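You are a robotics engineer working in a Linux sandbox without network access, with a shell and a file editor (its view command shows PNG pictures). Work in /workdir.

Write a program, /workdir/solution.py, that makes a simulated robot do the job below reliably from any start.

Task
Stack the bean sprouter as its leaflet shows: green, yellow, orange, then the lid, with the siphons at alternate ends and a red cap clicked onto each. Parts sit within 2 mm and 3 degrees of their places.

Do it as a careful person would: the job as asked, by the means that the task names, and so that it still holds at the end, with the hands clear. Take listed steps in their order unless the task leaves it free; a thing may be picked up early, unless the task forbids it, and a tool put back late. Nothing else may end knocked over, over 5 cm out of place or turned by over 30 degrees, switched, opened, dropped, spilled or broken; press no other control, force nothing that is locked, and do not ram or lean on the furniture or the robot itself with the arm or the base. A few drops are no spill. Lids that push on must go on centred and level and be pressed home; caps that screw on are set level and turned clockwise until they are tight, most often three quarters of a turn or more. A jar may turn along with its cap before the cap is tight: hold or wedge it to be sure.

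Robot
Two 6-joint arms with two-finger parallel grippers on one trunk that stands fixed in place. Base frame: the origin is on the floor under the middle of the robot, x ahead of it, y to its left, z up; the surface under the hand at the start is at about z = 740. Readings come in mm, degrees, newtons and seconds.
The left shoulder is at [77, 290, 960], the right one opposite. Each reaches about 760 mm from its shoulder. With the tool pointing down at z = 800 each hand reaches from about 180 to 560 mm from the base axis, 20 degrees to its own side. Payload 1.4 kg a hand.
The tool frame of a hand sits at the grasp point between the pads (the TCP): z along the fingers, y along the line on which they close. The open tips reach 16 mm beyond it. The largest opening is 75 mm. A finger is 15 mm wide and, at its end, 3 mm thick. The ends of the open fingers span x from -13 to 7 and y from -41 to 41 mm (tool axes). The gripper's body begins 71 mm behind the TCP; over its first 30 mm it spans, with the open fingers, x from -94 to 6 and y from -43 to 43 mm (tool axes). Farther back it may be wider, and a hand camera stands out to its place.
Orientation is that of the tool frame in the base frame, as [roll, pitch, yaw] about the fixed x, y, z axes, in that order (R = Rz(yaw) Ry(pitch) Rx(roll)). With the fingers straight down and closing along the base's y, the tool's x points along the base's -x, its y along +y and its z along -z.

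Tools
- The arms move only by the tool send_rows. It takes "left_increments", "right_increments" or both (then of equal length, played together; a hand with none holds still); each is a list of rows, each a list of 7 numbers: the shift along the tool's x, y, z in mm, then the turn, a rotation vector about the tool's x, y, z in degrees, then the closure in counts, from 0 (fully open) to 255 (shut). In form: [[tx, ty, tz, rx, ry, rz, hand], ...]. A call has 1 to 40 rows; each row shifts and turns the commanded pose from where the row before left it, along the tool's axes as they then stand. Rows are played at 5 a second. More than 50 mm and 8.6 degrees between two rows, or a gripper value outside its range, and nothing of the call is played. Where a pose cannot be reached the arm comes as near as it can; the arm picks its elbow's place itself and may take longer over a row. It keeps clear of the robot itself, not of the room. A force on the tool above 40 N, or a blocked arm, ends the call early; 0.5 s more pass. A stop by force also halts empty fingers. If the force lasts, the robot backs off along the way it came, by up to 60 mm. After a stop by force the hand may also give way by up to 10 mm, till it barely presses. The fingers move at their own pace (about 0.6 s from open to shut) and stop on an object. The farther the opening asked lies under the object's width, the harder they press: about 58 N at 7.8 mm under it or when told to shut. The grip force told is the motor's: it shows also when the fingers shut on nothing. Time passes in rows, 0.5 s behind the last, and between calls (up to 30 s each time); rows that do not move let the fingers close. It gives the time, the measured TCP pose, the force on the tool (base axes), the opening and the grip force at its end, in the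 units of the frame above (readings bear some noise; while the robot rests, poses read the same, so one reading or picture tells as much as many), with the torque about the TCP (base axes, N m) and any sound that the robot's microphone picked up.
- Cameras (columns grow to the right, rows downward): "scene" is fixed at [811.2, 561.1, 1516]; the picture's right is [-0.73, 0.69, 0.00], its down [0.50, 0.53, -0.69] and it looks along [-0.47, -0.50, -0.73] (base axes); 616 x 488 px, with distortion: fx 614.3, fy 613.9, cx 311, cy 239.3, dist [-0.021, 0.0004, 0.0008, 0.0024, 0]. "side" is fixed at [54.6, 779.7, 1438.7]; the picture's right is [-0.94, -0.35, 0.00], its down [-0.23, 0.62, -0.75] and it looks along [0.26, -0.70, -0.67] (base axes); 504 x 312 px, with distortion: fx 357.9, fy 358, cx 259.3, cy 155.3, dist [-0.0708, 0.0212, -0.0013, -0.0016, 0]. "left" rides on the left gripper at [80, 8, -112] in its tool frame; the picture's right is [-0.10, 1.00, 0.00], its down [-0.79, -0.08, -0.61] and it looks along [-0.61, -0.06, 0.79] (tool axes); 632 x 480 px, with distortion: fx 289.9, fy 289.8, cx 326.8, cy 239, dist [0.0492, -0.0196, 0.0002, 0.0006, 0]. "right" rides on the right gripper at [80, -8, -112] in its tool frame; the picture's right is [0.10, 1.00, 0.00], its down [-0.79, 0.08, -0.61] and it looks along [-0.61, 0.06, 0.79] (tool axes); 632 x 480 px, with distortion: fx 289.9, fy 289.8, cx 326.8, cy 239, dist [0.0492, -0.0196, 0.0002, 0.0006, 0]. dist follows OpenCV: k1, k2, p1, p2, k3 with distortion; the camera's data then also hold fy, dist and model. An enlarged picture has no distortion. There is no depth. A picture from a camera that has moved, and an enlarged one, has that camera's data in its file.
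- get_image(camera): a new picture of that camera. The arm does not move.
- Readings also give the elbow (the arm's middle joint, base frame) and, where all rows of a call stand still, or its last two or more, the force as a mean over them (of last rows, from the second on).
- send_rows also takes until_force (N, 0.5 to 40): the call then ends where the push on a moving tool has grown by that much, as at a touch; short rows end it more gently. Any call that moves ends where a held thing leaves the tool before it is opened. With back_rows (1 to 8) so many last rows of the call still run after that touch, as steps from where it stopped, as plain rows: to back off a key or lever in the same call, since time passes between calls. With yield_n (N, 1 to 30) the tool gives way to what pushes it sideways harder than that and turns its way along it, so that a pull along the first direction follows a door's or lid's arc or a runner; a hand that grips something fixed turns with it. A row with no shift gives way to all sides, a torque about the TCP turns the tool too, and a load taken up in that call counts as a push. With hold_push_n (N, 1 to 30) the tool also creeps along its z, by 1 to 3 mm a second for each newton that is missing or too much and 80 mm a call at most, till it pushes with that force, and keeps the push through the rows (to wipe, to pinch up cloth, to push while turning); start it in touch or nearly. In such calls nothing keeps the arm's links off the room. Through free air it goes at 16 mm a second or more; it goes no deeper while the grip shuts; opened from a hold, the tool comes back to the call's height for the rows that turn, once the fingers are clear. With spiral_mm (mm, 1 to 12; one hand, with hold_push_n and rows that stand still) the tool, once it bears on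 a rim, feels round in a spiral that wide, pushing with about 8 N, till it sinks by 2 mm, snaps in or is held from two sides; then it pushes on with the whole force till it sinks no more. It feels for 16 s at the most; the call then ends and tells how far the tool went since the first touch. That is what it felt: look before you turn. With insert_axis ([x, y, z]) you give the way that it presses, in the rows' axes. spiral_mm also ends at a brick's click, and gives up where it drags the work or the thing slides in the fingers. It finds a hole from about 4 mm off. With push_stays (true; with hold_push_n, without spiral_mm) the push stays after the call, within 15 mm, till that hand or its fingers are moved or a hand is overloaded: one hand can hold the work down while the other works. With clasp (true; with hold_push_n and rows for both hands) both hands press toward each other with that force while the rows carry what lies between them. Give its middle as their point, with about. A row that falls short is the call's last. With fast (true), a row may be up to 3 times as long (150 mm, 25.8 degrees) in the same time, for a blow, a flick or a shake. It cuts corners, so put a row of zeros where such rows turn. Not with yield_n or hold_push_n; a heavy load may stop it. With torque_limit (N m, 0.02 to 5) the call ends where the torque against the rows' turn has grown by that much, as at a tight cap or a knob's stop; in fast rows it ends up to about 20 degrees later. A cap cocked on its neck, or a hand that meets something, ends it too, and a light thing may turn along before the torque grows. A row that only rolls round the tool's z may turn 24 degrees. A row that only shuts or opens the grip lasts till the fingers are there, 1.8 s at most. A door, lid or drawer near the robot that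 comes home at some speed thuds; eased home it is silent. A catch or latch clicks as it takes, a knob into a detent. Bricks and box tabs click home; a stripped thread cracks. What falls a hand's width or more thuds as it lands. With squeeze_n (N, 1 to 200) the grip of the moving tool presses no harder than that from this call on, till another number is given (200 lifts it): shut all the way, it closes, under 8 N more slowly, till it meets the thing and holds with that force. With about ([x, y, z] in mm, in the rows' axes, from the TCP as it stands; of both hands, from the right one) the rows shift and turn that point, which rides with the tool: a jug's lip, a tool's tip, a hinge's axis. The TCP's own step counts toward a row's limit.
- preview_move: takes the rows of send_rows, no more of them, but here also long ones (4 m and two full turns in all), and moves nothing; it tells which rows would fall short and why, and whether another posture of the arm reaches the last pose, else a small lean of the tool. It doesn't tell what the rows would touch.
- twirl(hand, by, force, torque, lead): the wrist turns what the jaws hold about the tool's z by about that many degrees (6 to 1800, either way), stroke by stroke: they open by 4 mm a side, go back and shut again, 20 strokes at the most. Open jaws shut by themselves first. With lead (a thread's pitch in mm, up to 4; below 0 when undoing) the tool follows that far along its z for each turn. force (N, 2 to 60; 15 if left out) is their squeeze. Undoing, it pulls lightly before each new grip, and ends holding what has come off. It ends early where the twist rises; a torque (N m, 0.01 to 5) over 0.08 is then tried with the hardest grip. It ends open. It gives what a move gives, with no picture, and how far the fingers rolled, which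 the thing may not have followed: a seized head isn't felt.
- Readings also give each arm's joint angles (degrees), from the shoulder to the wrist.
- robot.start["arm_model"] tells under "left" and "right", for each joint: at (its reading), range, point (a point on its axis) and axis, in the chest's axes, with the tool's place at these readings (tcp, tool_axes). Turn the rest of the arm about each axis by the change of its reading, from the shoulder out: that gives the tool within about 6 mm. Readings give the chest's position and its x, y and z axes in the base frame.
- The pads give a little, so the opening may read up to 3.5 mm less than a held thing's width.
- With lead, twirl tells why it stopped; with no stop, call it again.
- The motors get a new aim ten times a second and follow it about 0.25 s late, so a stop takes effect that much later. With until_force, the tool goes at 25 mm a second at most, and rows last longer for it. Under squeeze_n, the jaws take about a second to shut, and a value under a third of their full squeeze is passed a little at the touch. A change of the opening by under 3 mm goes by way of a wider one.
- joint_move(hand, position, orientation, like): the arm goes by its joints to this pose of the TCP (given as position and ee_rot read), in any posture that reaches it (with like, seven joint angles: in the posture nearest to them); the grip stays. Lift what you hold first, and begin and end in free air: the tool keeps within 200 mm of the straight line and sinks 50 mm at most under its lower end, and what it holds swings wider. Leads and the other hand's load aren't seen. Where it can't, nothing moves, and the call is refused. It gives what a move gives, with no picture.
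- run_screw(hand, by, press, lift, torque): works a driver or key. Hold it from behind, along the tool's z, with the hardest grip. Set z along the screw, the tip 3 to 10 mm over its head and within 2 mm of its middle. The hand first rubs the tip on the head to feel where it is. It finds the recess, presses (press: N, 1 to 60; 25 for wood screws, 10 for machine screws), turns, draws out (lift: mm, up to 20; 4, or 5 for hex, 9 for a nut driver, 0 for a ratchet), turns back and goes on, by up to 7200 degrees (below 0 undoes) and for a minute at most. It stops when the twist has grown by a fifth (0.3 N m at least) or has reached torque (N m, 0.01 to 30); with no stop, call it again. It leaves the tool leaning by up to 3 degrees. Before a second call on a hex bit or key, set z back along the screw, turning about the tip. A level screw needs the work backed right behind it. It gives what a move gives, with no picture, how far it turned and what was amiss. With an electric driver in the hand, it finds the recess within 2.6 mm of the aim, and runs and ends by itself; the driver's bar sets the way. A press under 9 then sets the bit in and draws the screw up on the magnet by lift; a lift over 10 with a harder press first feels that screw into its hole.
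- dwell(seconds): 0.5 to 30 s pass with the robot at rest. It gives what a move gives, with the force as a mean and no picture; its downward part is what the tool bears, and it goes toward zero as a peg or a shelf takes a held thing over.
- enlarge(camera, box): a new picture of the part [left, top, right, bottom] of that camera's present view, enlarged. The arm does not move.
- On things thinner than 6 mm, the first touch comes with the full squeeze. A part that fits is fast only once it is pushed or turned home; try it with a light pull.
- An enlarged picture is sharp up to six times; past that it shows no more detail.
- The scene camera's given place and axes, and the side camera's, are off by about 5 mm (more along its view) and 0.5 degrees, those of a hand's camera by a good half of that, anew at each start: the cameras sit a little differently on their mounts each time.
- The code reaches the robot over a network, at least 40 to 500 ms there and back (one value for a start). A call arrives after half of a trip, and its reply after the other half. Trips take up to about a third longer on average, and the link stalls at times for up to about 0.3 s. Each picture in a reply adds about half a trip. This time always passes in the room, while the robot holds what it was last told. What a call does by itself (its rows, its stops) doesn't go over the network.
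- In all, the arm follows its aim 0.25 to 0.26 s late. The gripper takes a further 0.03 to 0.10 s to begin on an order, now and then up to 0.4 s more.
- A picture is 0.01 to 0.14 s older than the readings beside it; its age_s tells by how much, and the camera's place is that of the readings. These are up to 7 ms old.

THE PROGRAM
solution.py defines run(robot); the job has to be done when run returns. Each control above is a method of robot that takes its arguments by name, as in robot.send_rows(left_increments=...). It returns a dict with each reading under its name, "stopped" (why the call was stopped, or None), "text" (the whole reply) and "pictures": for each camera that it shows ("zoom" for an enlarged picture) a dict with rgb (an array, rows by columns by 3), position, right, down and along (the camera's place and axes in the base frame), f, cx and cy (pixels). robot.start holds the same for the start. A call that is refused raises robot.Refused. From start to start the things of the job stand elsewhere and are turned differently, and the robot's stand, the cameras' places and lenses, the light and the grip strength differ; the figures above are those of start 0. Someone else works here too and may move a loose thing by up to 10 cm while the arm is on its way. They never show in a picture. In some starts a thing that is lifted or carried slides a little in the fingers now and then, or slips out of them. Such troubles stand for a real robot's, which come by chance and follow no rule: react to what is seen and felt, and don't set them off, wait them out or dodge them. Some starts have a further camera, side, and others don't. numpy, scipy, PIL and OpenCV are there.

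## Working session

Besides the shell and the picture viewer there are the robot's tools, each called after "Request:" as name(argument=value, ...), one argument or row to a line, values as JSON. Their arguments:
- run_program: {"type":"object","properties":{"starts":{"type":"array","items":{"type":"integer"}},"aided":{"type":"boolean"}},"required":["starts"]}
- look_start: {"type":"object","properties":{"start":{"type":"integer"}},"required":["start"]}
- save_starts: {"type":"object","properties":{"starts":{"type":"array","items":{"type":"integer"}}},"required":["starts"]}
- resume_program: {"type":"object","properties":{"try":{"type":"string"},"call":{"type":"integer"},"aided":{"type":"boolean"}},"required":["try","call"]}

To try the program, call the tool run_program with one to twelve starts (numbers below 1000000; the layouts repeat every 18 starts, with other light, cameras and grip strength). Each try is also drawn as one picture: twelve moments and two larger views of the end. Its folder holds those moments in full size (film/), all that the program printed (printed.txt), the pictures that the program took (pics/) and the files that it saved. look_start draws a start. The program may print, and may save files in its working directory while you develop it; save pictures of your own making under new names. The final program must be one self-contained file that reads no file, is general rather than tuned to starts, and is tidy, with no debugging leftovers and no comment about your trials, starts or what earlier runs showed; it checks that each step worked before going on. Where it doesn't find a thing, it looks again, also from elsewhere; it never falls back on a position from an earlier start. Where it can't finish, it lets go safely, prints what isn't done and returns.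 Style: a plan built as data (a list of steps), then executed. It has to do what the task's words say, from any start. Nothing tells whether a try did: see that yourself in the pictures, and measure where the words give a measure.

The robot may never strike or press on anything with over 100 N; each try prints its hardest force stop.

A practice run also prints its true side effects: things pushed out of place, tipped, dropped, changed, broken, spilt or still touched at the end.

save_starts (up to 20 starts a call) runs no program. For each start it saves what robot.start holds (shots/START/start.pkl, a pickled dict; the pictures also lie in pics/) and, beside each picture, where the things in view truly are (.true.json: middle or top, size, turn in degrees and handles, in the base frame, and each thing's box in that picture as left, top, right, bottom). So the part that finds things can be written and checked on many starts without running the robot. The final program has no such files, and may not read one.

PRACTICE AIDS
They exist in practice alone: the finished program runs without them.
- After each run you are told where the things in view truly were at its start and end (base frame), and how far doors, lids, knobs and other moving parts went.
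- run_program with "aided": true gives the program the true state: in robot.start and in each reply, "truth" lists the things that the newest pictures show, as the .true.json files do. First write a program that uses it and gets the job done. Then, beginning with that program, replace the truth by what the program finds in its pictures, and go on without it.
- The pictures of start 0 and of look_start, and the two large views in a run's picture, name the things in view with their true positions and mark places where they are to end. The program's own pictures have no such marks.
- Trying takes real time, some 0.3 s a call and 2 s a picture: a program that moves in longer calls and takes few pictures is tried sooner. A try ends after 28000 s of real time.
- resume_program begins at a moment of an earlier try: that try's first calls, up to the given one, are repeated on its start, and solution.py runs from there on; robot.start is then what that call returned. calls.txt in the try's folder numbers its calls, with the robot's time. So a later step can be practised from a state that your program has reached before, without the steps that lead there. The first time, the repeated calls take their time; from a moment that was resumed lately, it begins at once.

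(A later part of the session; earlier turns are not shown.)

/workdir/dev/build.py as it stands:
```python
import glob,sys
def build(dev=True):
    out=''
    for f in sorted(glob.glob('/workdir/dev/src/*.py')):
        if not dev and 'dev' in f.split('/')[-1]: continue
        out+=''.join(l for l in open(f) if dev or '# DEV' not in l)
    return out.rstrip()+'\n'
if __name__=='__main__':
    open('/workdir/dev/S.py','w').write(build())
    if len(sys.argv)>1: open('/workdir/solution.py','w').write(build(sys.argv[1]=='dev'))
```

```bash
cd /workdir/dev; cat src/60_motion.py src/70_planner.py
```

```text
# ------------------------------------------------------------------- moving

class Mover:
    """Brings the tools to true poses by ways that keep clear of everything known."""

    def __init__(self, robot, world):
        self.robot, self.world = robot, world
        self.lowered = 0.0
        self.stations = {hand: self.station_poses(arm) for hand, arm in world.arms.items()}

    def rows(self, hand, readings):
        arm = self.world.arms[hand]
        closure = round(255 * (1 - arm.opening / OPEN))
        return [[*to_vector(inv(a) @ b).round(4).tolist(), closure] for a, b in zip([arm.reading] + readings, readings)]

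    def play(self, hand, readings, **options):
        """Moves through poses as the arm reads them; returns why it was stopped, if it was."""
        rows = self.rows(hand, readings)
        for first in range(0, len(rows), 40):
            reply = self.robot.send_rows(**{hand + "_increments": rows[first:first + 40]}, **options)
            self.world.note(reply)
            if "left the tool" in str(reply["stopped"]):
                self.world.note(self.robot.dwell(seconds=1.0))
            self.check_load(hand)
            if "out of reach" in reply["text"]:
                raise Trouble(f"the {hand} hand fell short")
            if reply["stopped"]:
                return reply["stopped"]
        return None

    def check_load(self, hand):
        name, arm = self.world.load(hand), self.world.arms[hand]
        if name and arm.gap < 0.4 * arm.width:
            self.world.attach(name, None)
            self.world.known.discard(name)
            raise Trouble(f"{name} has left the fingers")

    def readings(self, hand, poses):
        return [self.world.arms[hand].bent(T, -self.world.offsets(hand)) for T in poses]

    def follow(self, hand, poses):
        stopped = self.play(hand, self.readings(hand, poses))
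        if stopped:
            raise Trouble(f"the {hand} hand was stopped: {stopped}")

    def line(self, hand, T, step=12.0):
        self.follow(hand, straight(self.world.frame(hand), T, step))

    def lower(self, hand, depth):
        """A slow stroke downward; where it meets something, the soft arm presses by about 2 N for each mm left."""
        self.lowered += depth
        self.line(hand, shift(z=-depth) @ self.world.frame(hand), 3)

    def rise(self, hand, least=0.0):
        """Takes back the strokes downward, and so their pressure."""
        height, self.lowered = max(self.lowered, least), 0.0
        self.line(hand, shift(z=height) @ self.world.frame(hand), 8)

    def retreat(self, hand):
        """Rises, slanting as far as it takes to get past the robot's body and to stay within reach."""
        now = self.world.frame(hand)
        ways = [straight(now, shift(ahead, 0, share * max(self.lowered, HOVER)) @ now, 8)
                for ahead, share in ((0, 1), (15, 1), (-15, 1), (0, 0.5), (30, 1), (-30, 1), (60, 1))]
        self.lowered = 0.0
        self.follow(hand, next((way for way in ways if self.playable(hand, way)), []))

    def settle(self, hand, T, tolerance):
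        """Repeats a short move until the readings have got there, as friction holds the joints back."""
        for _ in range(4):
            if norm((self.world.frame(hand) - T)[:3, 3] * (1, 1, 0.7)) < tolerance:
                return
            self.line(hand, T, 8)

    def approach(self, hand, T, tolerance):
        """Comes down to T with a run-up that moves every joint the same way each time, so that friction repeats."""
        arm = self.world.arms[hand]
        ways = np.sign(arm.inverse(shift(z=20) @ T) - arm.inverse(T) + (1, 0, 0, 0, 1, 1))
        for repeat in range(5):
            now = self.world.frame(hand)
            aim = between(T, now, 0.35 if repeat else 0)
            run_up = [arm.bent(shift(z=height) @ aim, ways * bias)
                      for height, bias in ((15, 1.2), (15, 1.2), (12, 0.6), (9, 0), (6, 0), (3, 0), (0, 0))]
            self.follow(hand, straight(now, shift(z=max(T[2, 3] + 15 - now[2, 3], 0)) @ now, 7) + run_up)
            if norm((self.world.frame(hand) - T)[:3, 3] * (1, 1, 0.3)) < tolerance + 0.1 * repeat:
                return

    def grip(self, hand, opening):
        arm = self.world.arms[hand]
        arm.opening = opening
        self.play(hand, [arm.reading])

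    def swept(self, hand, poses):
        """The balls of an arm and its load at each pose."""
        world, arm, poses = self.world, self.world.arms[hand], np.asarray(poses)
        balls, name = arm.balls(poses, max(arm.gap, arm.opening)), world.load(hand)
        if name:
            return np.hstack([balls, place_balls(poses @ world.belief.mean[name], part_balls(kind_of(name)))])
        return balls

    def routes(self, hand, A, B, floor, margin):
        """Ways from A to B that rise, draw in or swerve at both ends; the low and direct ones come first."""
        arm = self.world.arms[hand]
        options = np.array(list(itertools.product(range(0, 200, 20), (0, 60, 130, 200), (0, -60, 60), (0, 0.5, 0.8, 1))))
        for rise, pull, swerve, slant in options[np.argsort(np.abs(options) @ (1, 0.5, 2, 150), kind="stable")]:
            bends = []
            for T in (A, B):
                up = max(max(min(A[2, 3], B[2, 3]), floor) + rise - T[2, 3], 0)
                x, y = arm.base[:2] - T[:2, 3]
                step = apply(turn(z=math.degrees(math.atan2(y, x))), (np.clip(math.hypot(x, y) - 220, 0, pull), swerve, up))
                bends += [shift(z=(1 - slant) * up) @ T, shift(*step) @ T]
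            a, c, b, d = bends
            if self.world.margin(hand, bends + [B]).min() > margin:
                legs = [straight(A, a, 20), straight(a, c, 25), arm.arc(c, d), straight(d, b, 25), straight(b, B, 20)]
                yield [T for leg in legs for T in leg + leg[-1:]]

    def travel(self, hand, goal):
        """Takes the first route with room to spare, or else the one with most."""
        world, start, name = self.world, self.world.frame(hand), self.world.load(hand)
        blocks, neighbour = world.blocks([name], solid=True), world.balls(other(hand))
        hanging = start[2, 3] - self.swept(hand, [start])[0, :, 2].min()
        floor = TABLE + hanging + (40 if name in CAPS else 70)
        needed = min(world.margin(hand, start), np.clip(world.margin(hand, goal), -4, 2)) - 1
        best, most = None, 0.0
        for poses in self.routes(hand, start, goal, floor, needed):
            if world.margin(hand, poses).min() < needed:
                continue
            path = np.array([start] + poses)
            balls = self.swept(hand, path)
            room = np.minimum(clearance(balls, blocks), ball_clearance(balls, neighbour) - 15)
            upright = [(norm((path - path[i])[:, :2], axis=(1, 2)) < 0.01) & (room > room[i] - 4) for i in (0, -1)]
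            least = np.where(np.any(upright, 0), np.inf, room).min()
            if least > most + 2.5 and self.playable(hand, poses):
                best, most = self.paced(hand, path, room), least
            if most > 30:
                break
        if best is None:
            raise Trouble(f"no clear way for the {hand} hand")
        log("route", hand, round(min(most, 999)), len(best))  # DEV
        self.follow(hand, best)

    def paced(self, hand, path, room):
        """The path in steps that are the shorter the less room there is, as fast joints lag unevenly."""
        turns = np.abs(np.diff(self.world.arms[hand].inverse(path), axis=0)).max(1)
        allowed = np.clip(ndimage.minimum_filter1d(room, 5)[1:] / 8, 1.5, 7)
        counts = np.maximum(np.ceil(turns / allowed), 1).astype(int)
        return [between(A, B, (i + 1) / count) for A, B, count in zip(path, path[1:], counts) for i in range(count)]

    def playable(self, hand, poses):
        """Asks the robot whether the arm gets through the poses without meeting the robot itself."""
        rows = self.rows(hand, self.readings(hand, poses[::-1][::1 + len(poses) // 20][::-1]))
        reply = self.robot.preview_move(**{hand + "_increments": rows})
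        self.world.listen(reply)
        return "fall short" not in reply["text"]

    @staticmethod
    def station_poses(arm):
        options = itertools.product(range(-72, 73, 12), range(200, 621, 60), (150, 210, 270, 330),
                                    range(-75, 76, 25), (0, 15, 30, 45))
        poses = np.array([hand_pose(apply(level(*arm.base[:2], TABLE, bearing), (radius, 0, height)), bearing + swing, lean)
                          for bearing, radius, height, swing, lean in options])
        return poses[arm.margin(poses, 0) > 3]

    def watch(self, hand, point, way=()):
        """Brings a hand to where its camera sees a point, clear of the other's way and from another side than its end."""
        world, partner = self.world, other(hand)
        now = world.frame(hand)
        poses = np.concatenate([[now], self.stations[hand]])
        cameras = poses @ world.belief.mean[hand + " camera"]
        rays = point - cameras[:, :3, 3]
        x, y, z = np.einsum("nji,nj->in", cameras[:, :3, :3], rays)
        framing = ramp(np.abs(np.arctan2(x, z)), 0.3, 1.0) + ramp(np.abs(np.arctan2(y, z) + 0.32), 0.06, 0.45)
        cost = np.abs(norm(rays, axis=1) - 290) + 500 * framing + 200 * ramp(-unit(rays)[:, 2], 0.7, 0.3)
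        cost[1:] += 40 + 0.08 * norm(poses[1:, :3, 3] - now[:3, 3], axis=1) + 1e4 * (world.margin(hand, poses[1:]) < 6)
        others = world.arms[partner].balls([world.frame(partner), *way], OPEN)
        if way:
            view = unit(point - (way[-1] @ world.belief.mean[partner + " camera"])[:3, 3])
            cost += 150 * ramp(unit(rays) @ view, 0.55, 1)
        blocks = world.blocks(solid=True)
        probes = point + np.array([(0, 0, 0), (50, 0, 0), (-50, 0, 0), (0, 50, 0), (0, -50, 0)])
        choices = []
        for i in np.argsort(cost)[:np.sum(cost < (1e4 if way else 450))]:
            balls = self.swept(hand, poses[i:i + 1])
            if ball_clearance(balls, others)[0] > 60 and clearance(balls, blocks)[0] > 30:
                choices.append((cost[i] + 250 * (1 - in_sight(cameras[i, :3, 3], probes, [], others[-1]).mean()), i))
            if len(choices) == 40:
                break
        for _, i in sorted(choices)[:8]:
            try:
                log("watch", hand, round(_), "dist", round(norm(rays[i])), "elev", round(-unit(rays[i])[2], 2), "frame", round(framing[i], 2))  # DEV
                return None if i == 0 else self.travel(hand, poses[i])
            except Trouble:
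                continue
        raise Trouble(f"no place for the {hand} hand to watch from")

# ----------------------------------------------------------------- planning

Grasps = namedtuple("Grasps", "poses widths dislikes")
Move = namedtuple("Move", "cost name hand grasp width base seat spare", defaults=[WIDE])


def grasps(kind):
    """Tool poses in a part's frame, the part's width between the fingers, and how much each is disliked."""
    if kind == "cap":
        holds = [((0, 0, 15), yaw, 2 * CAP_RADIUS, 0.0) for yaw in range(0, 360, 15)]
    elif kind == "lid":
        holds = [((0, 0, 24), way + 90 * ends, 2 * HANDLE[1 - ends], ends) for way in (0, 180) for ends in (0, 1)]
    else:
        x, y = HALF - WALL / 2
        holds = [hold for side, way, offset in itertools.product((-1, 1), (0, 180), (0, -22, 22))
                 for hold in (((offset, side * y, 29), way, WALL, abs(offset) / 25),
                              ((side * x, offset, 29), way + 90, WALL, 0.5 + 0.1 * side + abs(offset) / 25))]
    leans = range(-40, 51, 10) if kind == "cap" else range(-30, 41, 10)
    options = [(hand_pose(point, yaw, lean) @ shift(1.5, 0, -8), width, dislike + (lean / 22) ** 2)
               for point, yaw, width, dislike in holds for lean in leans]
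    return Grasps(*map(np.array, zip(*options)))


class Planner:
    """Chooses the hand and the grasp, and a place to set a part down where one grasp won't do."""

    def __init__(self, world):
        self.world = world
        self.grasps = {step.part: grasps(step.part) for step in PLAN}
        self.failed = {hand: [] for hand in HANDS}
        self.ground = None

    def costs(self, poses, blocks, opening):
        """For each hand and tool pose, how tight it is there and above it for the joints and the fingers."""
        both = np.stack([poses, shift(z=HOVER) @ poses])
        near = [(B, half) for B, half in blocks if norm(B[:3, 3] - poses[:, :3, 3], axis=1).min() < norm(half) + 200]
        near += [(shift(z=TABLE - 106), np.array([2e3, 2e3, 100]))]
        costs = np.full((2, len(poses)), np.inf)
        for cost, hand in zip(costs, HANDS):
            margin = self.world.margin(hand, both).min(0)
            able = margin > 3
            if able.any():
                gaps = np.broadcast_to(opening, able.shape)[able]
                room = np.minimum(*(clearance(self.world.arms[hand].balls(T[able], gaps), near) for T in both))
                tight = 3 * ramp(margin[able], 25, 3) ** 3 + 3 * ramp(room, 14, 2) ** 2
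                reach = norm(poses[able, :2, 3] - self.world.arms[hand].base[:2], axis=1)
                cost[able] = np.where(room > 2, tight + reach / 1000, np.inf)
            for T in self.failed[hand]:
                alike = norm((poses - T)[:, :3, :3], axis=(1, 2)) < 0.5
                cost += (0.6 + 0.6 * alike) * (norm((poses - T)[:, :3, 3], axis=1) < 25)
        return costs

    def grasp_costs(self, kind, T, blocks, spare):
        return self.costs(T @ self.grasps[kind].poses, blocks, self.grasps[kind].widths + spare)

    def best(self, name, picking, placing, base, seat):
        poses, widths, dislikes = self.grasps[kind_of(name)]
        total = picking + placing + dislikes
        hand, grasp = np.unravel_index(np.argmin(total), total.shape)
        return Move(total[hand, grasp], name, HANDS[hand], poses[grasp], widths[grasp], base, seat)

    def direct(self, names, base, below, options):
        """The best move of one of the parts to one of the seats on a base at below, and what placing costs."""
        kind = kind_of(names[0])
        blocks = self.world.blocks(names)
        placings = [self.grasp_costs(kind, below @ seat, blocks, LOOSE) for seat in options]
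        moves = [self.best(name, picking, placing, base, seat)
                 for name, picking in zip(names, map(self.picking, names)) for seat, placing in zip(options, placings)]
        return min(moves, key=lambda move: move.cost), np.min(placings, 0)

    def picking(self, name):
        """What each grasp costs where the part is now; the hand's camera should see the part on the way in."""
        kind, T, blocks = kind_of(name), self.world.frame(name), self.world.blocks([name])
        cameras = (T @ self.grasps[kind].poses @ self.world.belief.mean["left camera"])[:, :3, 3]
        seen = in_sight(T[:3, 3] + (0, 0, 8), cameras, blocks, np.zeros((0, 4)))
        return self.grasp_costs(kind, T, blocks, WIDE) + 4 * ~seen

    def first_seat(self):
        """Which way round the first tray goes, so that all three are easiest to place."""
        def effort(seat):
            below, total = self.world.frame("dish"), 0.0
            for name, base in zip(TRAYS, ("dish",) + TRAYS):
                seat = seat if base == "dish" else seats(name, base)[0]
                total += min(self.direct([name], base, below, [seat])[0].cost, 9)
                below = below @ seat
            return total
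        return min(seats(TRAYS[0], "dish"), key=effort)

    def note_ground(self):
        """Where the parts stand, and between them, there is free table."""
        points = np.vstack([apply(self.world.frame(name), corners(kind_of(name))) for name in self.world.in_view()])
        self.ground = cv2.convexHull(points[:, :2].astype(np.float32))

    def free_places(self, name):
        """Level poses on the table where a part has room, the nearest first."""
        kind, T = kind_of(name), self.world.frame(name)
        steps, yaws = range(-450, 451, 25), (0,) if kind == "cap" else range(0, 360, 30)
        places = np.array([level(T[0, 3] + x, T[1, 3] + y, TABLE, yaw_of(T) + yaw)
                           for x, y in sorted(itertools.product(steps, steps), key=norm)
                           if cv2.pointPolygonTest(self.ground, (T[0, 3] + x, T[1, 3] + y), True) > 45 for yaw in yaws])
        blocks = self.world.blocks([name], solid=True) + [(shift(60, 0, TABLE), np.array([100, 500, 100]))]
        return places[clearance(place_balls(places, part_balls(kind)), blocks) > 10]

    def turn_cap(self, name):
        """A move that stands a fallen cap on the table, or else lays it so that the next one can."""
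        T, blocks = self.world.frame(name), self.world.blocks([name])
        middle, axis = apply(T, (0, 0, 11)), T[:3, 2]
        places = self.free_places(name)[:, :3, 3] + (0, 0, 11)
        places = np.vstack([places[:10], places[10::1 + len(places) // 50]])
        yaws = np.arange(0, 360, 30)

        def holds(points, yaws, lean):
            return np.array([hand_pose(point, yaw, lean) @ shift(1, 0, -12) for point in points for yaw in yaws])

        turns, carries = [(40, -36), (-36, 40), (33, -35), (-28, 40)], [(lean, lean) for lean in (0, 20, -20, 33, 50)]
        puts = {lean: holds(places, yaws, lean) for lean in set(itertools.chain(*turns, *carries))}
        putting = {lean: self.costs(poses, blocks, 2 * CAP_RADIUS + WIDE) + norm(poses[:, :3, 3] - middle, axis=1) / 150
                   for lean, poses in puts.items()}
        raising = np.min([np.roll(putting[lean].min(0).reshape(len(places), -1), 6 * (lean > 0), 1) for lean, _ in turns], 0)
        moves = []
        for (lean, final), spare in itertools.product(turns + carries, (WIDE, LOOSE)):
            picks = holds([middle], math.degrees(math.atan2(axis[1], axis[0])) + yaws, lean)
            askew = np.minimum(np.abs(picks[:, :3, 1] @ axis), 1)
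            widths = TOP["cap"] * askew + 2 * CAP_RADIUS * np.sqrt(1 - askew ** 2)
            picking = self.costs(picks, blocks, widths + spare) + widths - 2 * CAP_RADIUS + (WIDE - spare) / 4
            for pick, width, first in zip(picks, widths, picking.T):
                ends = puts[final] @ inv(pick) @ T
                x, y, z = ends[:, :3, 2].T
                later = raising[np.arange(len(ends)) // len(yaws), np.round(np.degrees(np.arctan2(y, x)) / 30).astype(int)]
                total = first[:, None] + putting[final]
                total += np.select([z > 0.9, np.abs(z) < 0.4], [20 * (1 - z), 12 + later], 30 + later)
                hand, put = np.unravel_index(np.argmin(total), total.shape)
                moves.append(Move(total[hand, put], name, HANDS[hand], inv(T) @ pick, width, None, ends[put], spare))
        return min(moves, key=lambda move: move.cost)

    def plan(self, names, base, options):
        """The next move toward having one of the parts on its base; one that the stack would shut in goes first."""
        names = sorted(names, key=lambda name: self.world.beside(base, name))
        standing = [name for name in names if name not in CAPS or tilt_of(self.world.frame(name)) < 45]
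        urgent = [name for name in names if self.world.beside(base, name) < 90]
        for group in filter(None, [*zip(urgent), standing, *zip(names)]):
            move = self.carry(group, base, options) if group[0] in standing else self.turn_cap(group[0])
            if math.isfinite(move.cost):
                return move
        raise Trouble(f"no grasp brings {names[0]} nearer to its place")

    def carry(self, names, base, options):
        move, placing = self.direct(names, base, self.world.frame(base), options)
        if move.cost < 7:
            return move
        for name in names:
            kind, blocks, picking = kind_of(name), self.world.blocks([name]), self.picking(name)
            places = self.free_places(name)
            for T in list(places[:12]) + list(places[12::1 + 6 * (len(places) // 900)]):
                there = self.grasp_costs(kind, T, blocks, WIDE)
                first, second = self.best(name, picking, there, None, T), self.best(name, there, placing, base, None)
                cost = 3 + 0.7 * (first.cost + second.cost)
                if cost < move.cost:
                    move = first._replace(cost=cost)
        return move
```

```bash
cd /workdir; cp solution.py dev/final_035.py; python3 dev/build.py dev; rm -rf runs/00*_start*/fits runs/01*_start*/fits runs/00*_start*/pics runs/01*_start*/pics; du -sh runs
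```

```text
17G	runs
```

Request:
run_program(
  starts=[71,67,72,78,79,80,81,82,83,84,85,86],
  aided=true,
)

```text
start 71: the program ran to its end; ended at 493 s after 508 calls; force stops 0; side effects: none; picture: runs/036_start71/film.png
truly, at the start (base frame, mm): sprouter drip dish middle [384.0, -4.0, 763.0], turned -63.0 degrees; green seed tray middle [289.0, 234.0, 762.0], turned 14.0 degrees; yellow seed tray middle [479.0, -204.0, 762.0], turned -90.0 degrees; orange seed tray middle [465.0, 296.0, 762.0], turned -101.0 degrees; sprouter lid middle [319.0, -210.0, 756.0], turned 116.0 degrees; siphon cap middle [253.0, 107.0, 750.0], turned -93.0 degrees; siphon cap middle [195.0, 48.0, 750.0], turned 104.0 degrees; siphon cap middle [205.0, -5.0, 750.0], turned 34.0 degrees; cone disc middle [354.0, -425.0, 771.0], turned -90.0 degrees; cone disc middle [264.0, -425.0, 771.0], turned -90.0 degrees; red sealing ring middle [454.0, -420.0, 761.0], turned -90.0 degrees; cone disc middle [354.0, -520.0, 771.0], turned -90.0 degrees; cone disc middle [264.0, -520.0, 771.0], turned -90.0 degrees; drying board middle [364.0, -520.0, 760.0], turned -90.0 degrees; drum hood middle [454.0, -520.0, 777.0], turned -90.0 degrees; sprouter leaflet middle [678.0, 9.0, 873.0], turned -91.0 degrees
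truly, at the end (base frame, mm): sprouter drip dish middle [384.0, -4.0, 763.0], turned -63.0 degrees; green seed tray middle [384.0, -4.0, 800.0], turned -63.0 degrees; yellow seed tray middle [385.0, -4.0, 836.0], turned 117.0 degrees; orange seed tray middle [385.0, -3.0, 872.0], turned -63.0 degrees; sprouter lid middle [384.0, -3.0, 902.0], turned 117.0 degrees; siphon cap middle [403.0, -41.0, 801.0], turned -126.0 degrees; siphon cap middle [404.0, -41.0, 873.0], turned -4.0 degrees; siphon cap middle [366.0, 34.0, 837.0], turned 16.0 degrees; sprouter leaflet middle [678.0, 9.0, 873.0], turned -91.0 degrees; cone disc middle [354.0, -425.0, 771.0], turned -90.0 degrees; red sealing ring middle [454.0, -420.0, 761.0], turned -90.0 degrees; cone disc middle [264.0, -425.0, 771.0], turned -90.0 degrees
cap onto orange: no clear way for the right hand
cap onto orange: no clear way for the right hand
The sprouter is stacked.

start 67: the program ran to its end; ended at 478 s after 472 calls; force stops 0; side effects: none; picture: runs/036_start67/film.png
truly, at the start (base frame, mm): sprouter drip dish middle [424.0, 198.0, 763.0], turned 3.0 degrees; green seed tray middle [313.0, 397.0, 762.0], turned -68.0 degrees; yellow seed tray middle [563.0, 27.0, 762.0], turned -92.0 degrees; orange seed tray middle [533.0, 368.0, 762.0], turned 11.0 degrees; sprouter lid middle [366.0, -115.0, 756.0], turned -174.0 degrees; siphon cap middle [373.0, 94.0, 750.0], turned -35.0 degrees; siphon cap middle [273.0, 196.0, 750.0], turned -123.0 degrees; siphon cap middle [430.0, 46.0, 750.0], turned 149.0 degrees; cone disc middle [314.0, -275.0, 771.0], turned -90.0 degrees; cone disc middle [404.0, -275.0, 771.0], turned -90.0 degrees; cone disc middle [314.0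, -370.0, 771.0], turned -90.0 degrees; red sealing ring middle [504.0, -270.0, 761.0], turned -90.0 degrees; cone disc middle [404.0, -370.0, 771.0], turned -90.0 degrees; drying board middle [414.0, -370.0, 760.0], turned -90.0 degrees
truly, at the end (base frame, mm): sprouter drip dish middle [424.0, 198.0, 763.0], turned 3.0 degrees; green seed tray middle [424.0, 198.0, 800.0], turned 3.0 degrees; yellow seed tray middle [423.0, 198.0, 836.0], turned -177.0 degrees; orange seed tray middle [424.0, 198.0, 872.0], turned 4.0 degrees; sprouter lid middle [424.0, 197.0, 902.0], turned -176.0 degrees; siphon cap middle [466.0, 200.0, 801.0], turned -91.0 degrees; siphon cap middle [381.0, 195.0, 837.0], turned -15.0 degrees; siphon cap middle [466.0, 201.0, 873.0], turned 122.0 degrees; sprouter leaflet middle [744.0, 203.0, 873.0], turned -88.0 degrees; cone disc middle [314.0, -275.0, 771.0], turned -90.0 degrees; cone disc middle [404.0, -275.0, 771.0], turned -90.0 degrees
The sprouter is stacked.

start 72: the program ran to its end; ended at 602 s after 592 calls; force stops 0; side effects: none; picture: runs/036_start72/film.png
truly, at the start (base frame, mm): sprouter drip dish middle [411.0, 46.0, 763.0], turned 89.0 degrees; green seed tray middle [313.0, 353.0, 762.0], turned 70.0 degrees; yellow seed tray middle [489.0, -167.0, 762.0], turned 112.0 degrees; orange seed tray middle [542.0, 311.0, 762.0], turned -121.0 degrees; sprouter lid middle [301.0, -152.0, 756.0], turned 134.0 degrees; siphon cap middle [316.0, 200.0, 750.0], turned -49.0 degrees; siphon cap middle [266.0, 156.0, 750.0], turned 11.0 degrees; siphon cap middle [253.0, 108.0, 750.0], turned 77.0 degrees; cone disc middle [264.0, -375.0, 771.0], turned -90.0 degrees; cone disc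 middle [354.0, -375.0, 771.0], turned -90.0 degrees; red sealing ring middle [454.0, -370.0, 761.0], turned -90.0 degrees; cone disc middle [264.0, -470.0, 771.0], turned -90.0 degrees; sprouter leaflet middle [690.0, -30.0, 873.0], turned -91.0 degrees; cone disc middle [354.0, -470.0, 771.0], turned -90.0 degrees; drying board middle [364.0, -470.0, 760.0], turned -90.0 degrees; drum hood middle [454.0, -470.0, 777.0], turned -90.0 degrees
truly, at the end (base frame, mm): sprouter drip dish middle [411.0, 46.0, 763.0], turned 89.0 degrees; green seed tray middle [411.0, 46.0, 800.0], turned -91.0 degrees; yellow seed tray middle [411.0, 46.0, 836.0], turned 89.0 degrees; orange seed tray middle [411.0, 46.0, 872.0], turned -91.0 degrees; sprouter lid middle [412.0, 47.0, 902.0], turned 89.0 degrees; siphon cap middle [412.0, 88.0, 837.0], turned -154.0 degrees; siphon cap middle [411.0, 4.0, 873.0], turned -118.0 degrees; sprouter leaflet middle [690.0, -30.0, 873.0], turned -91.0 degrees; cone disc middle [354.0, -375.0, 771.0], turned -90.0 degrees; cone disc middle [264.0, -375.0, 771.0], turned -90.0 degrees
The sprouter is stacked.

start 78: the program ran to its end; ended at 734 s after 676 calls; force stops 0; side effects: none; picture: runs/036_start78/film.png
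truly, at the start (base frame, mm): sprouter drip dish middle [533.0, 99.0, 763.0], turned -159.0 degrees; green seed tray middle [382.0, 299.0, 762.0], turned 79.0 degrees; yellow seed tray middle [572.0, -232.0, 762.0], turned 26.0 degrees; orange seed tray middle [608.0, 293.0, 762.0], turned -17.0 degrees; sprouter lid middle [383.0, -233.0, 756.0], turned 82.0 degrees; siphon cap middle [416.0, 16.0, 750.0], turned -111.0 degrees; siphon cap middle [459.0, -65.0, 750.0], turned 95.0 degrees; siphon cap middle [506.0, -59.0, 750.0], turned -46.0 degrees; cone disc middle [364.0, -425.0, 771.0], turned -90.0 degrees; cone disc middle [454.0, -425.0, 771.0], turned -90.0 degrees; red sealing ring middle [554.0, -420.0, 761.0], turned -90.0 degrees; cone disc middle [364.0, -520.0, 771.0], turned -90.0 degrees; cone disc middle [454.0, -520.0, 771.0], turned -90.0 degrees; drying board middle [464.0, -520.0, 760.0], turned -90.0 degrees; drum hood middle [554.0, -520.0, 777.0], turned -90.0 degrees
truly, at the end (base frame, mm): sprouter drip dish middle [533.0, 99.0, 763.0], turned -159.0 degrees; green seed tray middle [534.0, 99.0, 800.0], turned 21.0 degrees; yellow seed tray middle [534.0, 98.0, 836.0], turned -159.0 degrees; orange seed tray middle [534.0, 98.0, 872.0], turned 21.0 degrees; sprouter lid middle [534.0, 98.0, 902.0], turned -159.0 degrees; siphon cap middle [573.0, 114.0, 801.0], turned -45.0 degrees; siphon cap middle [573.0, 113.0, 873.0], turned 56.0 degrees; siphon cap middle [495.0, 83.0, 837.0], turned -70.0 degrees; sprouter leaflet middle [775.0, -13.0, 873.0], turned -89.0 degrees; cone disc middle [454.0, -425.0, 771.0], turned -90.0 degrees; red sealing ring middle [554.0, -420.0, 761.0], turned -90.0 degrees; cone disc middle [364.0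, -425.0, 771.0], turned -90.0 degrees
green onto dish: green not seen where expected
cap onto yellow: cap 3 not seen where expected
The sprouter is stacked.

start 79: the program ran to its end; ended at 604 s after 609 calls; force stops 0; side effects: none; picture: runs/036_start79/film.png
truly, at the start (base frame, mm): sprouter drip dish middle [504.0, -66.0, 763.0], turned -14.0 degrees; green seed tray middle [375.0, 230.0, 762.0], turned -95.0 degrees; yellow seed tray middle [580.0, -237.0, 762.0], turned -9.0 degrees; orange seed tray middle [535.0, 211.0, 762.0], turned -88.0 degrees; sprouter lid middle [353.0, -317.0, 756.0], turned 91.0 degrees; siphon cap middle [336.0, 70.0, 750.0], turned -157.0 degrees; siphon cap middle [340.0, 24.0, 750.0], turned -123.0 degrees; siphon cap middle [358.0, -150.0, 750.0], turned 54.0 degrees; cone disc middle [364.0, -475.0, 771.0], turned -90.0 degrees; cone disc middle [454.0, -475.0, 771.0], turned -90.0 degrees; cone disc middle [364.0, -570.0, 771.0], turned -90.0 degrees; red sealing ring middle [554.0, -470.0, 761.0], turned -90.0 degrees; cone disc middle [454.0, -570.0, 771.0], turned -90.0 degrees; drying board middle [464.0, -570.0, 760.0], turned -90.0 degrees
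truly, at the end (base frame, mm): sprouter drip dish middle [504.0, -66.0, 763.0], turned -14.0 degrees; green seed tray middle [504.0, -66.0, 800.0], turned 166.0 degrees; yellow seed tray middle [504.0, -66.0, 836.0], turned -14.0 degrees; orange seed tray middle [504.0, -65.0, 872.0], turned 165.0 degrees; sprouter lid middle [504.0, -65.0, 902.0], turned 165.0 degrees; siphon cap middle [463.0, -55.0, 873.0], turned -126.0 degrees; siphon cap middle [545.0, -76.0, 837.0], turned -91.0 degrees; siphon cap middle [464.0, -55.0, 801.0], turned -5.0 degrees; sprouter leaflet middle [777.0, 44.0, 873.0], turned -89.0 degrees; cone disc middle [454.0, -475.0, 771.0], turned -90.0 degrees; cone disc middle [364.0, -475.0, 771.0], turned -90.0 degrees; red sealing ring middle [554.0, -470.0, 761.0], turned -90.0 degrees
cap onto green: cap 1 not seen where expected
The sprouter is stacked.

start 80: the program ran to its end; ended at 471 s after 473 calls; force stops 0; side effects: none; picture: runs/036_start80/film.png
truly, at the start (base frame, mm): sprouter drip dish middle [449.0, 173.0, 763.0], turned -104.0 degrees; green seed tray middle [214.0, 423.0, 762.0], turned 79.0 degrees; yellow seed tray middle [435.0, -130.0, 762.0], turned -147.0 degrees; orange seed tray middle [414.0, 382.0, 762.0], turned 32.0 degrees; sprouter lid middle [230.0, -25.0, 756.0], turned 100.0 degrees; siphon cap middle [238.0, 224.0, 750.0], turned -39.0 degrees; siphon cap middle [233.0, 124.0, 750.0], turned 172.0 degrees; siphon cap middle [227.0, 179.0, 750.0], turned -49.0 degrees; cone disc middle [304.0, -325.0, 771.0], turned -90.0 degrees; cone disc middle [214.0, -325.0, 771.0], turned -90.0 degrees; red sealing ring middle [404.0, -320.0, 761.0], turned -90.0 degrees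; sprouter leaflet middle [648.0, 178.0, 873.0], turned -89.0 degrees; cone disc middle [304.0, -420.0, 771.0], turned -90.0 degrees; drying board middle [314.0, -420.0, 760.0], turned -90.0 degrees; drum hood middle [404.0, -420.0, 777.0], turned -90.0 degrees
truly, at the end (base frame, mm): sprouter drip dish middle [449.0, 173.0, 763.0], turned -104.0 degrees; green seed tray middle [449.0, 173.0, 800.0], turned 76.0 degrees; yellow seed tray middle [449.0, 173.0, 836.0], turned -103.0 degrees; orange seed tray middle [449.0, 173.0, 872.0], turned 77.0 degrees; sprouter lid middle [448.0, 173.0, 902.0], turned -103.0 degrees; siphon cap middle [459.0, 214.0, 801.0], turned -7.0 degrees; siphon cap middle [459.0, 214.0, 873.0], turned 129.0 degrees; siphon cap middle [440.0, 132.0, 837.0], turned 103.0 degrees; sprouter leaflet middle [648.0, 178.0, 873.0], turned -89.0 degrees
The sprouter is stacked.

start 81: the program ran to its end; ended at 535 s after 434 calls; force stops 0; side effects: none; picture: runs/036_start81/film.png
truly, at the start (base frame, mm): sprouter drip dish middle [410.0, 157.0, 763.0], turned -43.0 degrees; green seed tray middle [325.0, 363.0, 762.0], turned 102.0 degrees; yellow seed tray middle [448.0, -45.0, 762.0], turned -95.0 degrees; orange seed tray middle [495.0, 403.0, 762.0], turned 88.0 degrees; sprouter lid middle [300.0, -81.0, 756.0], turned 96.0 degrees; siphon cap middle [209.0, 350.0, 750.0], turned 172.0 degrees; siphon cap middle [281.0, 218.0, 750.0], turned 142.0 degrees; siphon cap middle [240.0, 151.0, 750.0], turned 91.0 degrees; cone disc middle [264.0, -275.0, 771.0], turned -90.0 degrees; cone disc middle [354.0, -275.0, 771.0], turned -90.0 degrees; red sealing ring middle [454.0, -270.0, 761.0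], turned -90.0 degrees; cone disc middle [264.0, -370.0, 771.0], turned -90.0 degrees; cone disc middle [354.0, -370.0, 771.0], turned -90.0 degrees; drying board middle [364.0, -370.0, 760.0], turned -90.0 degrees; drum hood middle [454.0, -370.0, 777.0], turned -90.0 degrees; sprouter leaflet middle [687.0, 169.0, 873.0], turned -91.0 degrees
truly, at the end (base frame, mm): sprouter drip dish middle [410.0, 157.0, 763.0], turned -43.0 degrees; green seed tray middle [410.0, 157.0, 800.0], turned 137.0 degrees; yellow seed tray middle [411.0, 158.0, 836.0], turned -43.0 degrees; orange seed tray middle [410.0, 158.0, 872.0], turned 137.0 degrees; sprouter lid middle [410.0, 157.0, 902.0], turned 136.0 degrees; siphon cap middle [380.0, 186.0, 873.0], turned -6.0 degrees; siphon cap middle [380.0, 186.0, 801.0], turned 68.0 degrees; siphon cap middle [441.0, 129.0, 837.0], turned -103.0 degrees; sprouter leaflet middle [687.0, 169.0, 873.0], turned -91.0 degrees; cone disc middle [354.0, -275.0, 771.0], turned -90.0 degrees; red sealing ring middle [454.0, -270.0, 761.0], turned -90.0 degrees; cone disc middle [264.0, -275.0, 771.0], turned -90.0 degrees; drum hood middle [454.0, -370.0, 777.0], turned -90.0 degrees; cone disc middle [354.0, -370.0, 771.0], turned -90.0 degrees
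orange onto yellow: orange has moved
The sprouter is stacked.

start 82: the program ran to its end; ended at 497 s after 470 calls; force stops 0; side effects: none; picture: runs/036_start82/film.png
truly, at the start (base frame, mm): sprouter drip dish middle [427.0, 63.0, 763.0], turned 180.0 degrees; green seed tray middle [334.0, 263.0, 762.0], turned 79.0 degrees; yellow seed tray middle [525.0, -178.0, 762.0], turned -71.0 degrees; orange seed tray middle [529.0, 297.0, 762.0], turned -156.0 degrees; sprouter lid middle [327.0, -147.0, 756.0], turned -66.0 degrees; siphon cap middle [452.0, 156.0, 750.0], turned -48.0 degrees; siphon cap middle [313.0, 33.0, 750.0], turned -14.0 degrees; siphon cap middle [256.0, -1.0, 750.0], turned 45.0 degrees; cone disc middle [314.0, -375.0, 771.0], turned -90.0 degrees; cone disc middle [404.0, -375.0, 771.0], turned -90.0 degrees; red sealing ring middle [504.0, -370.0, 761.0], turned -90.0 degrees; cone disc middle [314.0, -470.0, 771.0], turned -90.0 degrees; cone disc middle [404.0, -470.0, 771.0], turned -90.0 degrees; drying board middle [414.0, -470.0, 760.0], turned -90.0 degrees; drum hood middle [504.0, -470.0, 777.0], turned -90.0 degrees
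truly, at the end (base frame, mm): sprouter drip dish middle [427.0, 63.0, 763.0], turned 180.0 degrees; green seed tray middle [427.0, 64.0, 800.0], turned 180.0 degrees; yellow seed tray middle [427.0, 64.0, 836.0], turned 0.0 degrees; orange seed tray middle [427.0, 64.0, 872.0], turned 180.0 degrees; sprouter lid middle [427.0, 64.0, 902.0], turned 0.0 degrees; siphon cap middle [469.0, 64.0, 837.0], turned 119.0 degrees; siphon cap middle [385.0, 64.0, 801.0], turned 152.0 degrees; siphon cap middle [385.0, 64.0, 873.0], turned 165.0 degrees; sprouter leaflet middle [761.0, 73.0, 873.0], turned -83.0 degrees; cone disc middle [404.0, -375.0, 771.0], turned -90.0 degrees; red sealing ring middle [504.0, -370.0, 761.0], turned -90.0 degrees
lid onto orange: lid has left the fingers
The sprouter is stacked.

start 83: the program ran to its end; ended at 593 s after 507 calls; force stops 0; side effects: none; picture: runs/036_start83/film.png
truly, at the start (base frame, mm): sprouter drip dish middle [549.0, 212.0, 763.0], turned 63.0 degrees; green seed tray middle [419.0, 474.0, 762.0], turned 15.0 degrees; yellow seed tray middle [614.0, -81.0, 762.0], turned -161.0 degrees; orange seed tray middle [661.0, 430.0, 762.0], turned -179.0 degrees; sprouter lid middle [423.0, -85.0, 756.0], turned -118.0 degrees; siphon cap middle [395.0, 243.0, 750.0], turned 94.0 degrees; siphon cap middle [469.0, 70.0, 750.0], turned -60.0 degrees; siphon cap middle [430.0, 164.0, 750.0], turned -159.0 degrees; cone disc middle [414.0, -275.0, 771.0], turned -90.0 degrees; cone disc middle [504.0, -275.0, 771.0], turned -90.0 degrees; cone disc middle [414.0, -370.0, 771.0], turned -90.0 degrees; cone disc middle [504.0, -370.0, 771.0], turned -90.0 degrees; red sealing ring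 middle [604.0, -270.0, 761.0], turned -90.0 degrees
truly, at the end (base frame, mm): sprouter drip dish middle [549.0, 212.0, 763.0], turned 63.0 degrees; green seed tray middle [549.0, 212.0, 800.0], turned 63.0 degrees; yellow seed tray middle [549.0, 211.0, 836.0], turned -117.0 degrees; orange seed tray middle [549.0, 211.0, 872.0], turned 63.0 degrees; sprouter lid middle [549.0, 211.0, 902.0], turned -117.0 degrees; siphon cap middle [568.0, 249.0, 873.0], turned 52.0 degrees; siphon cap middle [531.0, 174.0, 837.0], turned 154.0 degrees; siphon cap middle [568.0, 249.0, 801.0], turned -154.0 degrees; sprouter leaflet middle [826.0, 117.0, 873.0], turned -92.0 degrees; cone disc middle [414.0, -275.0, 771.0], turned -90.0 degrees; cone disc middle [504.0, -275.0, 771.0], turned -90.0 degrees
The sprouter is stacked.

start 84: the program ran to its end; ended at 463 s after 445 calls; force stops 0; side effects: none; picture: runs/036_start84/film.png
truly, at the start (base frame, mm): sprouter drip dish middle [515.0, 235.0, 763.0], turned -93.0 degrees; green seed tray middle [323.0, 369.0, 762.0], turned 48.0 degrees; yellow seed tray middle [535.0, -12.0, 762.0], turned 83.0 degrees; orange seed tray middle [515.0, 413.0, 762.0], turned 98.0 degrees; sprouter lid middle [350.0, -135.0, 756.0], turned 117.0 degrees; siphon cap middle [417.0, 247.0, 750.0], turned -96.0 degrees; siphon cap middle [529.0, 128.0, 750.0], turned -67.0 degrees; siphon cap middle [286.0, 122.0, 750.0], turned 157.0 degrees; cone disc middle [314.0, -325.0, 771.0], turned -90.0 degrees; cone disc middle [404.0, -325.0, 771.0], turned -90.0 degrees; red sealing ring middle [504.0, -320.0, 761.0], turned -90.0 degrees; sprouter leaflet middle [748.0, 178.0, 873.0], turned -83.0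 degrees; cone disc middle [314.0, -420.0, 771.0], turned -90.0 degrees; cone disc middle [404.0, -420.0, 771.0], turned -90.0 degrees
truly, at the end (base frame, mm): sprouter drip dish middle [515.0, 235.0, 763.0], turned -93.0 degrees; green seed tray middle [514.0, 236.0, 800.0], turned -93.0 degrees; yellow seed tray middle [515.0, 236.0, 836.0], turned 87.0 degrees; orange seed tray middle [515.0, 235.0, 872.0], turned -93.0 degrees; sprouter lid middle [515.0, 235.0, 902.0], turned 87.0 degrees; siphon cap middle [517.0, 278.0, 837.0], turned -68.0 degrees; siphon cap middle [513.0, 193.0, 873.0], turned -86.0 degrees; sprouter leaflet middle [748.0, 178.0, 873.0], turned -83.0 degrees
The sprouter is stacked.

start 85: the program ran to its end; ended at 806 s after 575 calls; force stops 0; side effects: none; picture: runs/036_start85/film.png
truly, at the start (base frame, mm): sprouter drip dish middle [424.0, 198.0, 763.0], turned 3.0 degrees; green seed tray middle [313.0, 397.0, 762.0], turned -68.0 degrees; yellow seed tray middle [563.0, 27.0, 762.0], turned -92.0 degrees; orange seed tray middle [533.0, 368.0, 762.0], turned 11.0 degrees; sprouter lid middle [366.0, -116.0, 756.0], turned -174.0 degrees; siphon cap middle [373.0, 94.0, 750.0], turned -35.0 degrees; siphon cap middle [273.0, 196.0, 750.0], turned -123.0 degrees; siphon cap middle [430.0, 46.0, 750.0], turned 149.0 degrees; cone disc middle [314.0, -275.0, 771.0], turned -90.0 degrees; cone disc middle [404.0, -275.0, 771.0], turned -90.0 degrees; cone disc middle [314.0, -370.0, 771.0], turned -90.0 degrees; red sealing ring middle [504.0, -270.0, 761.0], turned -90.0 degrees; cone disc middle [404.0, -370.0, 771.0], turned -90.0 degrees; drying board middle [414.0, -370.0, 760.0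], turned -90.0 degrees; drum hood middle [504.0, -370.0, 777.0], turned -90.0 degrees
truly, at the end (base frame, mm): sprouter drip dish middle [424.0, 198.0, 763.0], turned 3.0 degrees; green seed tray middle [424.0, 198.0, 800.0], turned 3.0 degrees; yellow seed tray middle [424.0, 198.0, 836.0], turned -177.0 degrees; orange seed tray middle [424.0, 197.0, 872.0], turned 4.0 degrees; sprouter lid middle [425.0, 197.0, 902.0], turned -176.0 degrees; siphon cap middle [466.0, 200.0, 801.0], turned -32.0 degrees; siphon cap middle [382.0, 196.0, 837.0], turned -155.0 degrees; siphon cap middle [466.0, 200.0, 873.0], turned 138.0 degrees; sprouter leaflet middle [744.0, 203.0, 873.0], turned -88.0 degrees; cone disc middle [314.0, -275.0, 771.0], turned -90.0 degrees; cone disc middle [404.0, -275.0, 771.0], turned -90.0 degrees
cap onto yellow: cap 3 has left the fingers
The sprouter is stacked.

start 86: the program ran to its end; ended at 607 s after 434 calls; force stops 0; side effects: none; picture: runs/036_start86/film.png
truly, at the start (base frame, mm): sprouter drip dish middle [443.0, 119.0, 763.0], turned -87.0 degrees; green seed tray middle [303.0, 317.0, 762.0], turned -90.0 degrees; yellow seed tray middle [528.0, -79.0, 762.0], turned -116.0 degrees; orange seed tray middle [491.0, 330.0, 762.0], turned -86.0 degrees; sprouter lid middle [356.0, -91.0, 756.0], turned -85.0 degrees; siphon cap middle [311.0, 134.0, 750.0], turned -7.0 degrees; siphon cap middle [292.0, 57.0, 750.0], turned -94.0 degrees; siphon cap middle [256.0, -20.0, 750.0], turned -49.0 degrees; cone disc middle [314.0, -325.0, 771.0], turned -90.0 degrees; cone disc middle [404.0, -325.0, 771.0], turned -90.0 degrees; cone disc middle [314.0, -420.0, 771.0], turned -90.0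 degrees; red sealing ring middle [504.0, -320.0, 761.0], turned -90.0 degrees; cone disc middle [404.0, -420.0, 771.0], turned -90.0 degrees; drying board middle [414.0, -420.0, 760.0], turned -90.0 degrees
truly, at the end (base frame, mm): sprouter drip dish middle [443.0, 119.0, 763.0], turned -87.0 degrees; green seed tray middle [444.0, 119.0, 800.0], turned 92.0 degrees; yellow seed tray middle [444.0, 119.0, 836.0], turned -87.0 degrees; orange seed tray middle [443.0, 120.0, 872.0], turned 93.0 degrees; sprouter lid middle [443.0, 120.0, 902.0], turned -87.0 degrees; siphon cap middle [442.0, 161.0, 801.0], turned 25.0 degrees; siphon cap middle [446.0, 77.0, 837.0], turned 30.0 degrees; siphon cap middle [441.0, 162.0, 873.0], turned -105.0 degrees; cone disc middle [314.0, -325.0, 771.0], turned -90.0 degrees; sprouter leaflet middle [751.0, 188.0, 873.0], turned -83.0 degrees; cone disc middle [404.0, -325.0, 771.0], turned -90.0 degrees
orange onto yellow: orange not seen where expected
The sprouter is stacked.
```

```bash
cd /workdir/dev; cat sm lg; ./lg 36_71 | grep -n -B9 "PRINT" | grep -v "fit#" | cut -c1-230 | head -50
```

```text
#!/bin/bash
# compact summary of a run
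for r in "$@"; do echo "== $r"; W=260 /workdir/dev/lg $r 0 99999 'fit#|  rows|preview|siphon [gyo]|missing set|grasp m|leaflet|loosened|watch|route|stack ' | sed -E 's/^[0-9]+ miss \[(\S+) (\S+) .*/(\1 \2)/; s/^[0-9]+ enter \[(\S+ \S+ \S+).*/E[\1]/; s/ base .* lean/ lean/; s/ q \[.*//; s/^[0-9]+ sits [a-z]+( [0-9])? (\[[^]]*\]).*/S\2/' | tr '\n' ' ' | sed -E 's/([0-9]+ (MOVE|PRINT))/\n\1/g' | cut -c1-${W:-260} | sed '/^$/d'; echo; done
#!/bin/bash
# lg RUN_START [from to] [pattern to drop]
f=$(ls -d /workdir/runs/$(printf %03d ${1%_*})_start${1#*_})/log.txt
awk -v a=${2:-0} -v b=${3:-99999} '{n=substr($1,2)+0; if(n>=a&&n<=b) print}' $f | grep -Ev "${4:-fit#|  rows}" | sed -E 's/ [0-9]+s [0-9]+r\] +/ /; s/^\[//; s/  +/ /g; s/\[ /[/g; s/ \]/]/g; s/\.0([], ])/\1/g; s/-0\.([] ])/0\1/g; s/\.([] ])/\1/g; s/,//g' | cut -c1-${W:-170}
91-323 enter [0.5 0.6 1.8 0.2 -0.1 0.1] relerr [0.8 0.2 0.8]
92-333 miss [-0.3 0.6 11.1 -0.1 -0.1 0.1] relerr [0.5 0 0.1]
93-338 enter [-0.6 0.3 1.8 -0.1 0 0] relerr [0.1 0 0.8]
94-344 sits orange [0.7 0.4 0.1] [0 0.7] true [385 -3 872] -63 tilt 0 err [-3.2 -4.9 0.5] true [385 -4 836] 117 tilt 0 err [-3.2 -4.7 0.1]
95-348 sits orange [0.6 0 0] [0 0.7] true [385 -3 872] -63 tilt 0 err [-3.2 -5 0.2] true [385 -4 836] 117 tilt 0 err [-3.2 -4.7 0.2]
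96-348 stack green [0 -0.2] t[0 0] e[0 -0.2] yellow [0.6 -0.2] t[1 0] e[-0.4 -0.2] orange [0.7 0.4] t[1 1] e[-0.3 -0.6]
97-351 MOVE cap 3 right cost 5.9 base orange grasp [0.9 0.9 23] lean 20 q [64 64 64 71 83 18] [49 47 65 75 109 -66] to [400.6 -45.5 862.3] off [-0.4 0.4 -0.8 2.6 1 -1.1]
98-351 watch left 553 dist 531 elev 0.43 frame 0.02
99-353 route left 45 22
100:354 PRINT cap onto orange: no clear way for the right hand
101-357 MOVE cap 3 right cost 7.1 base orange grasp [0.9 0.9 23] lean 20 q [64 64 64 71 83 18] [49 47 65 75 109 -66] to [400.5 -45.3 862.2] off [-0.4 0.4 -0.8 2.6 1 -1]
102-357 watch left 486 dist 531 elev 0.44 frame 0.02
103:357 PRINT cap onto orange: no clear way for the right hand
--
141-487 miss [0.1 -0.2 12.4 0 0.2 0.1] relerr [-0.3 0.5 0.4]
142-492 enter [0.1 -0.5 2.1 0.3 0.2 0.2] relerr [1 0.6 1.1]
143-498 sits lid [0.4 0.6 0.4] [-0.4 0.3] true [384 -3 902] 117 tilt 0 err [-2.1 -4.8 0.7] true [385 -3 872] -63 tilt 0 err [-2.9 -5.1 0.1]
144-502 sits lid [0.4 0 0.1] [-0.5 0] true [384 -3 902] 117 tilt 0 err [-2.4 -5 0.1] true [385 -3 872] -63 tilt 0 err [-2.9 -5 0.1]
145-502 stack green [-0.2 -0.3] t[0 0] e[-0.2 -0.3] yellow [0.2 -0.2] t[1 0] e[-0.8 -0.2] orange [0.2 0.1] t[1 1] e[-0.8 -0.9] lid [-0.2 0.1] t[0 1] e[-0.2 -0.9]
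146-502 watch left 147 dist 368 elev 0.65 frame 0.0
147-503 route left 48 8
148-504 watch right 79 dist 265 elev 0.69 frame 0.0
149-507 route right 47 33
150:508 PRINT The sprouter is stacked.
```

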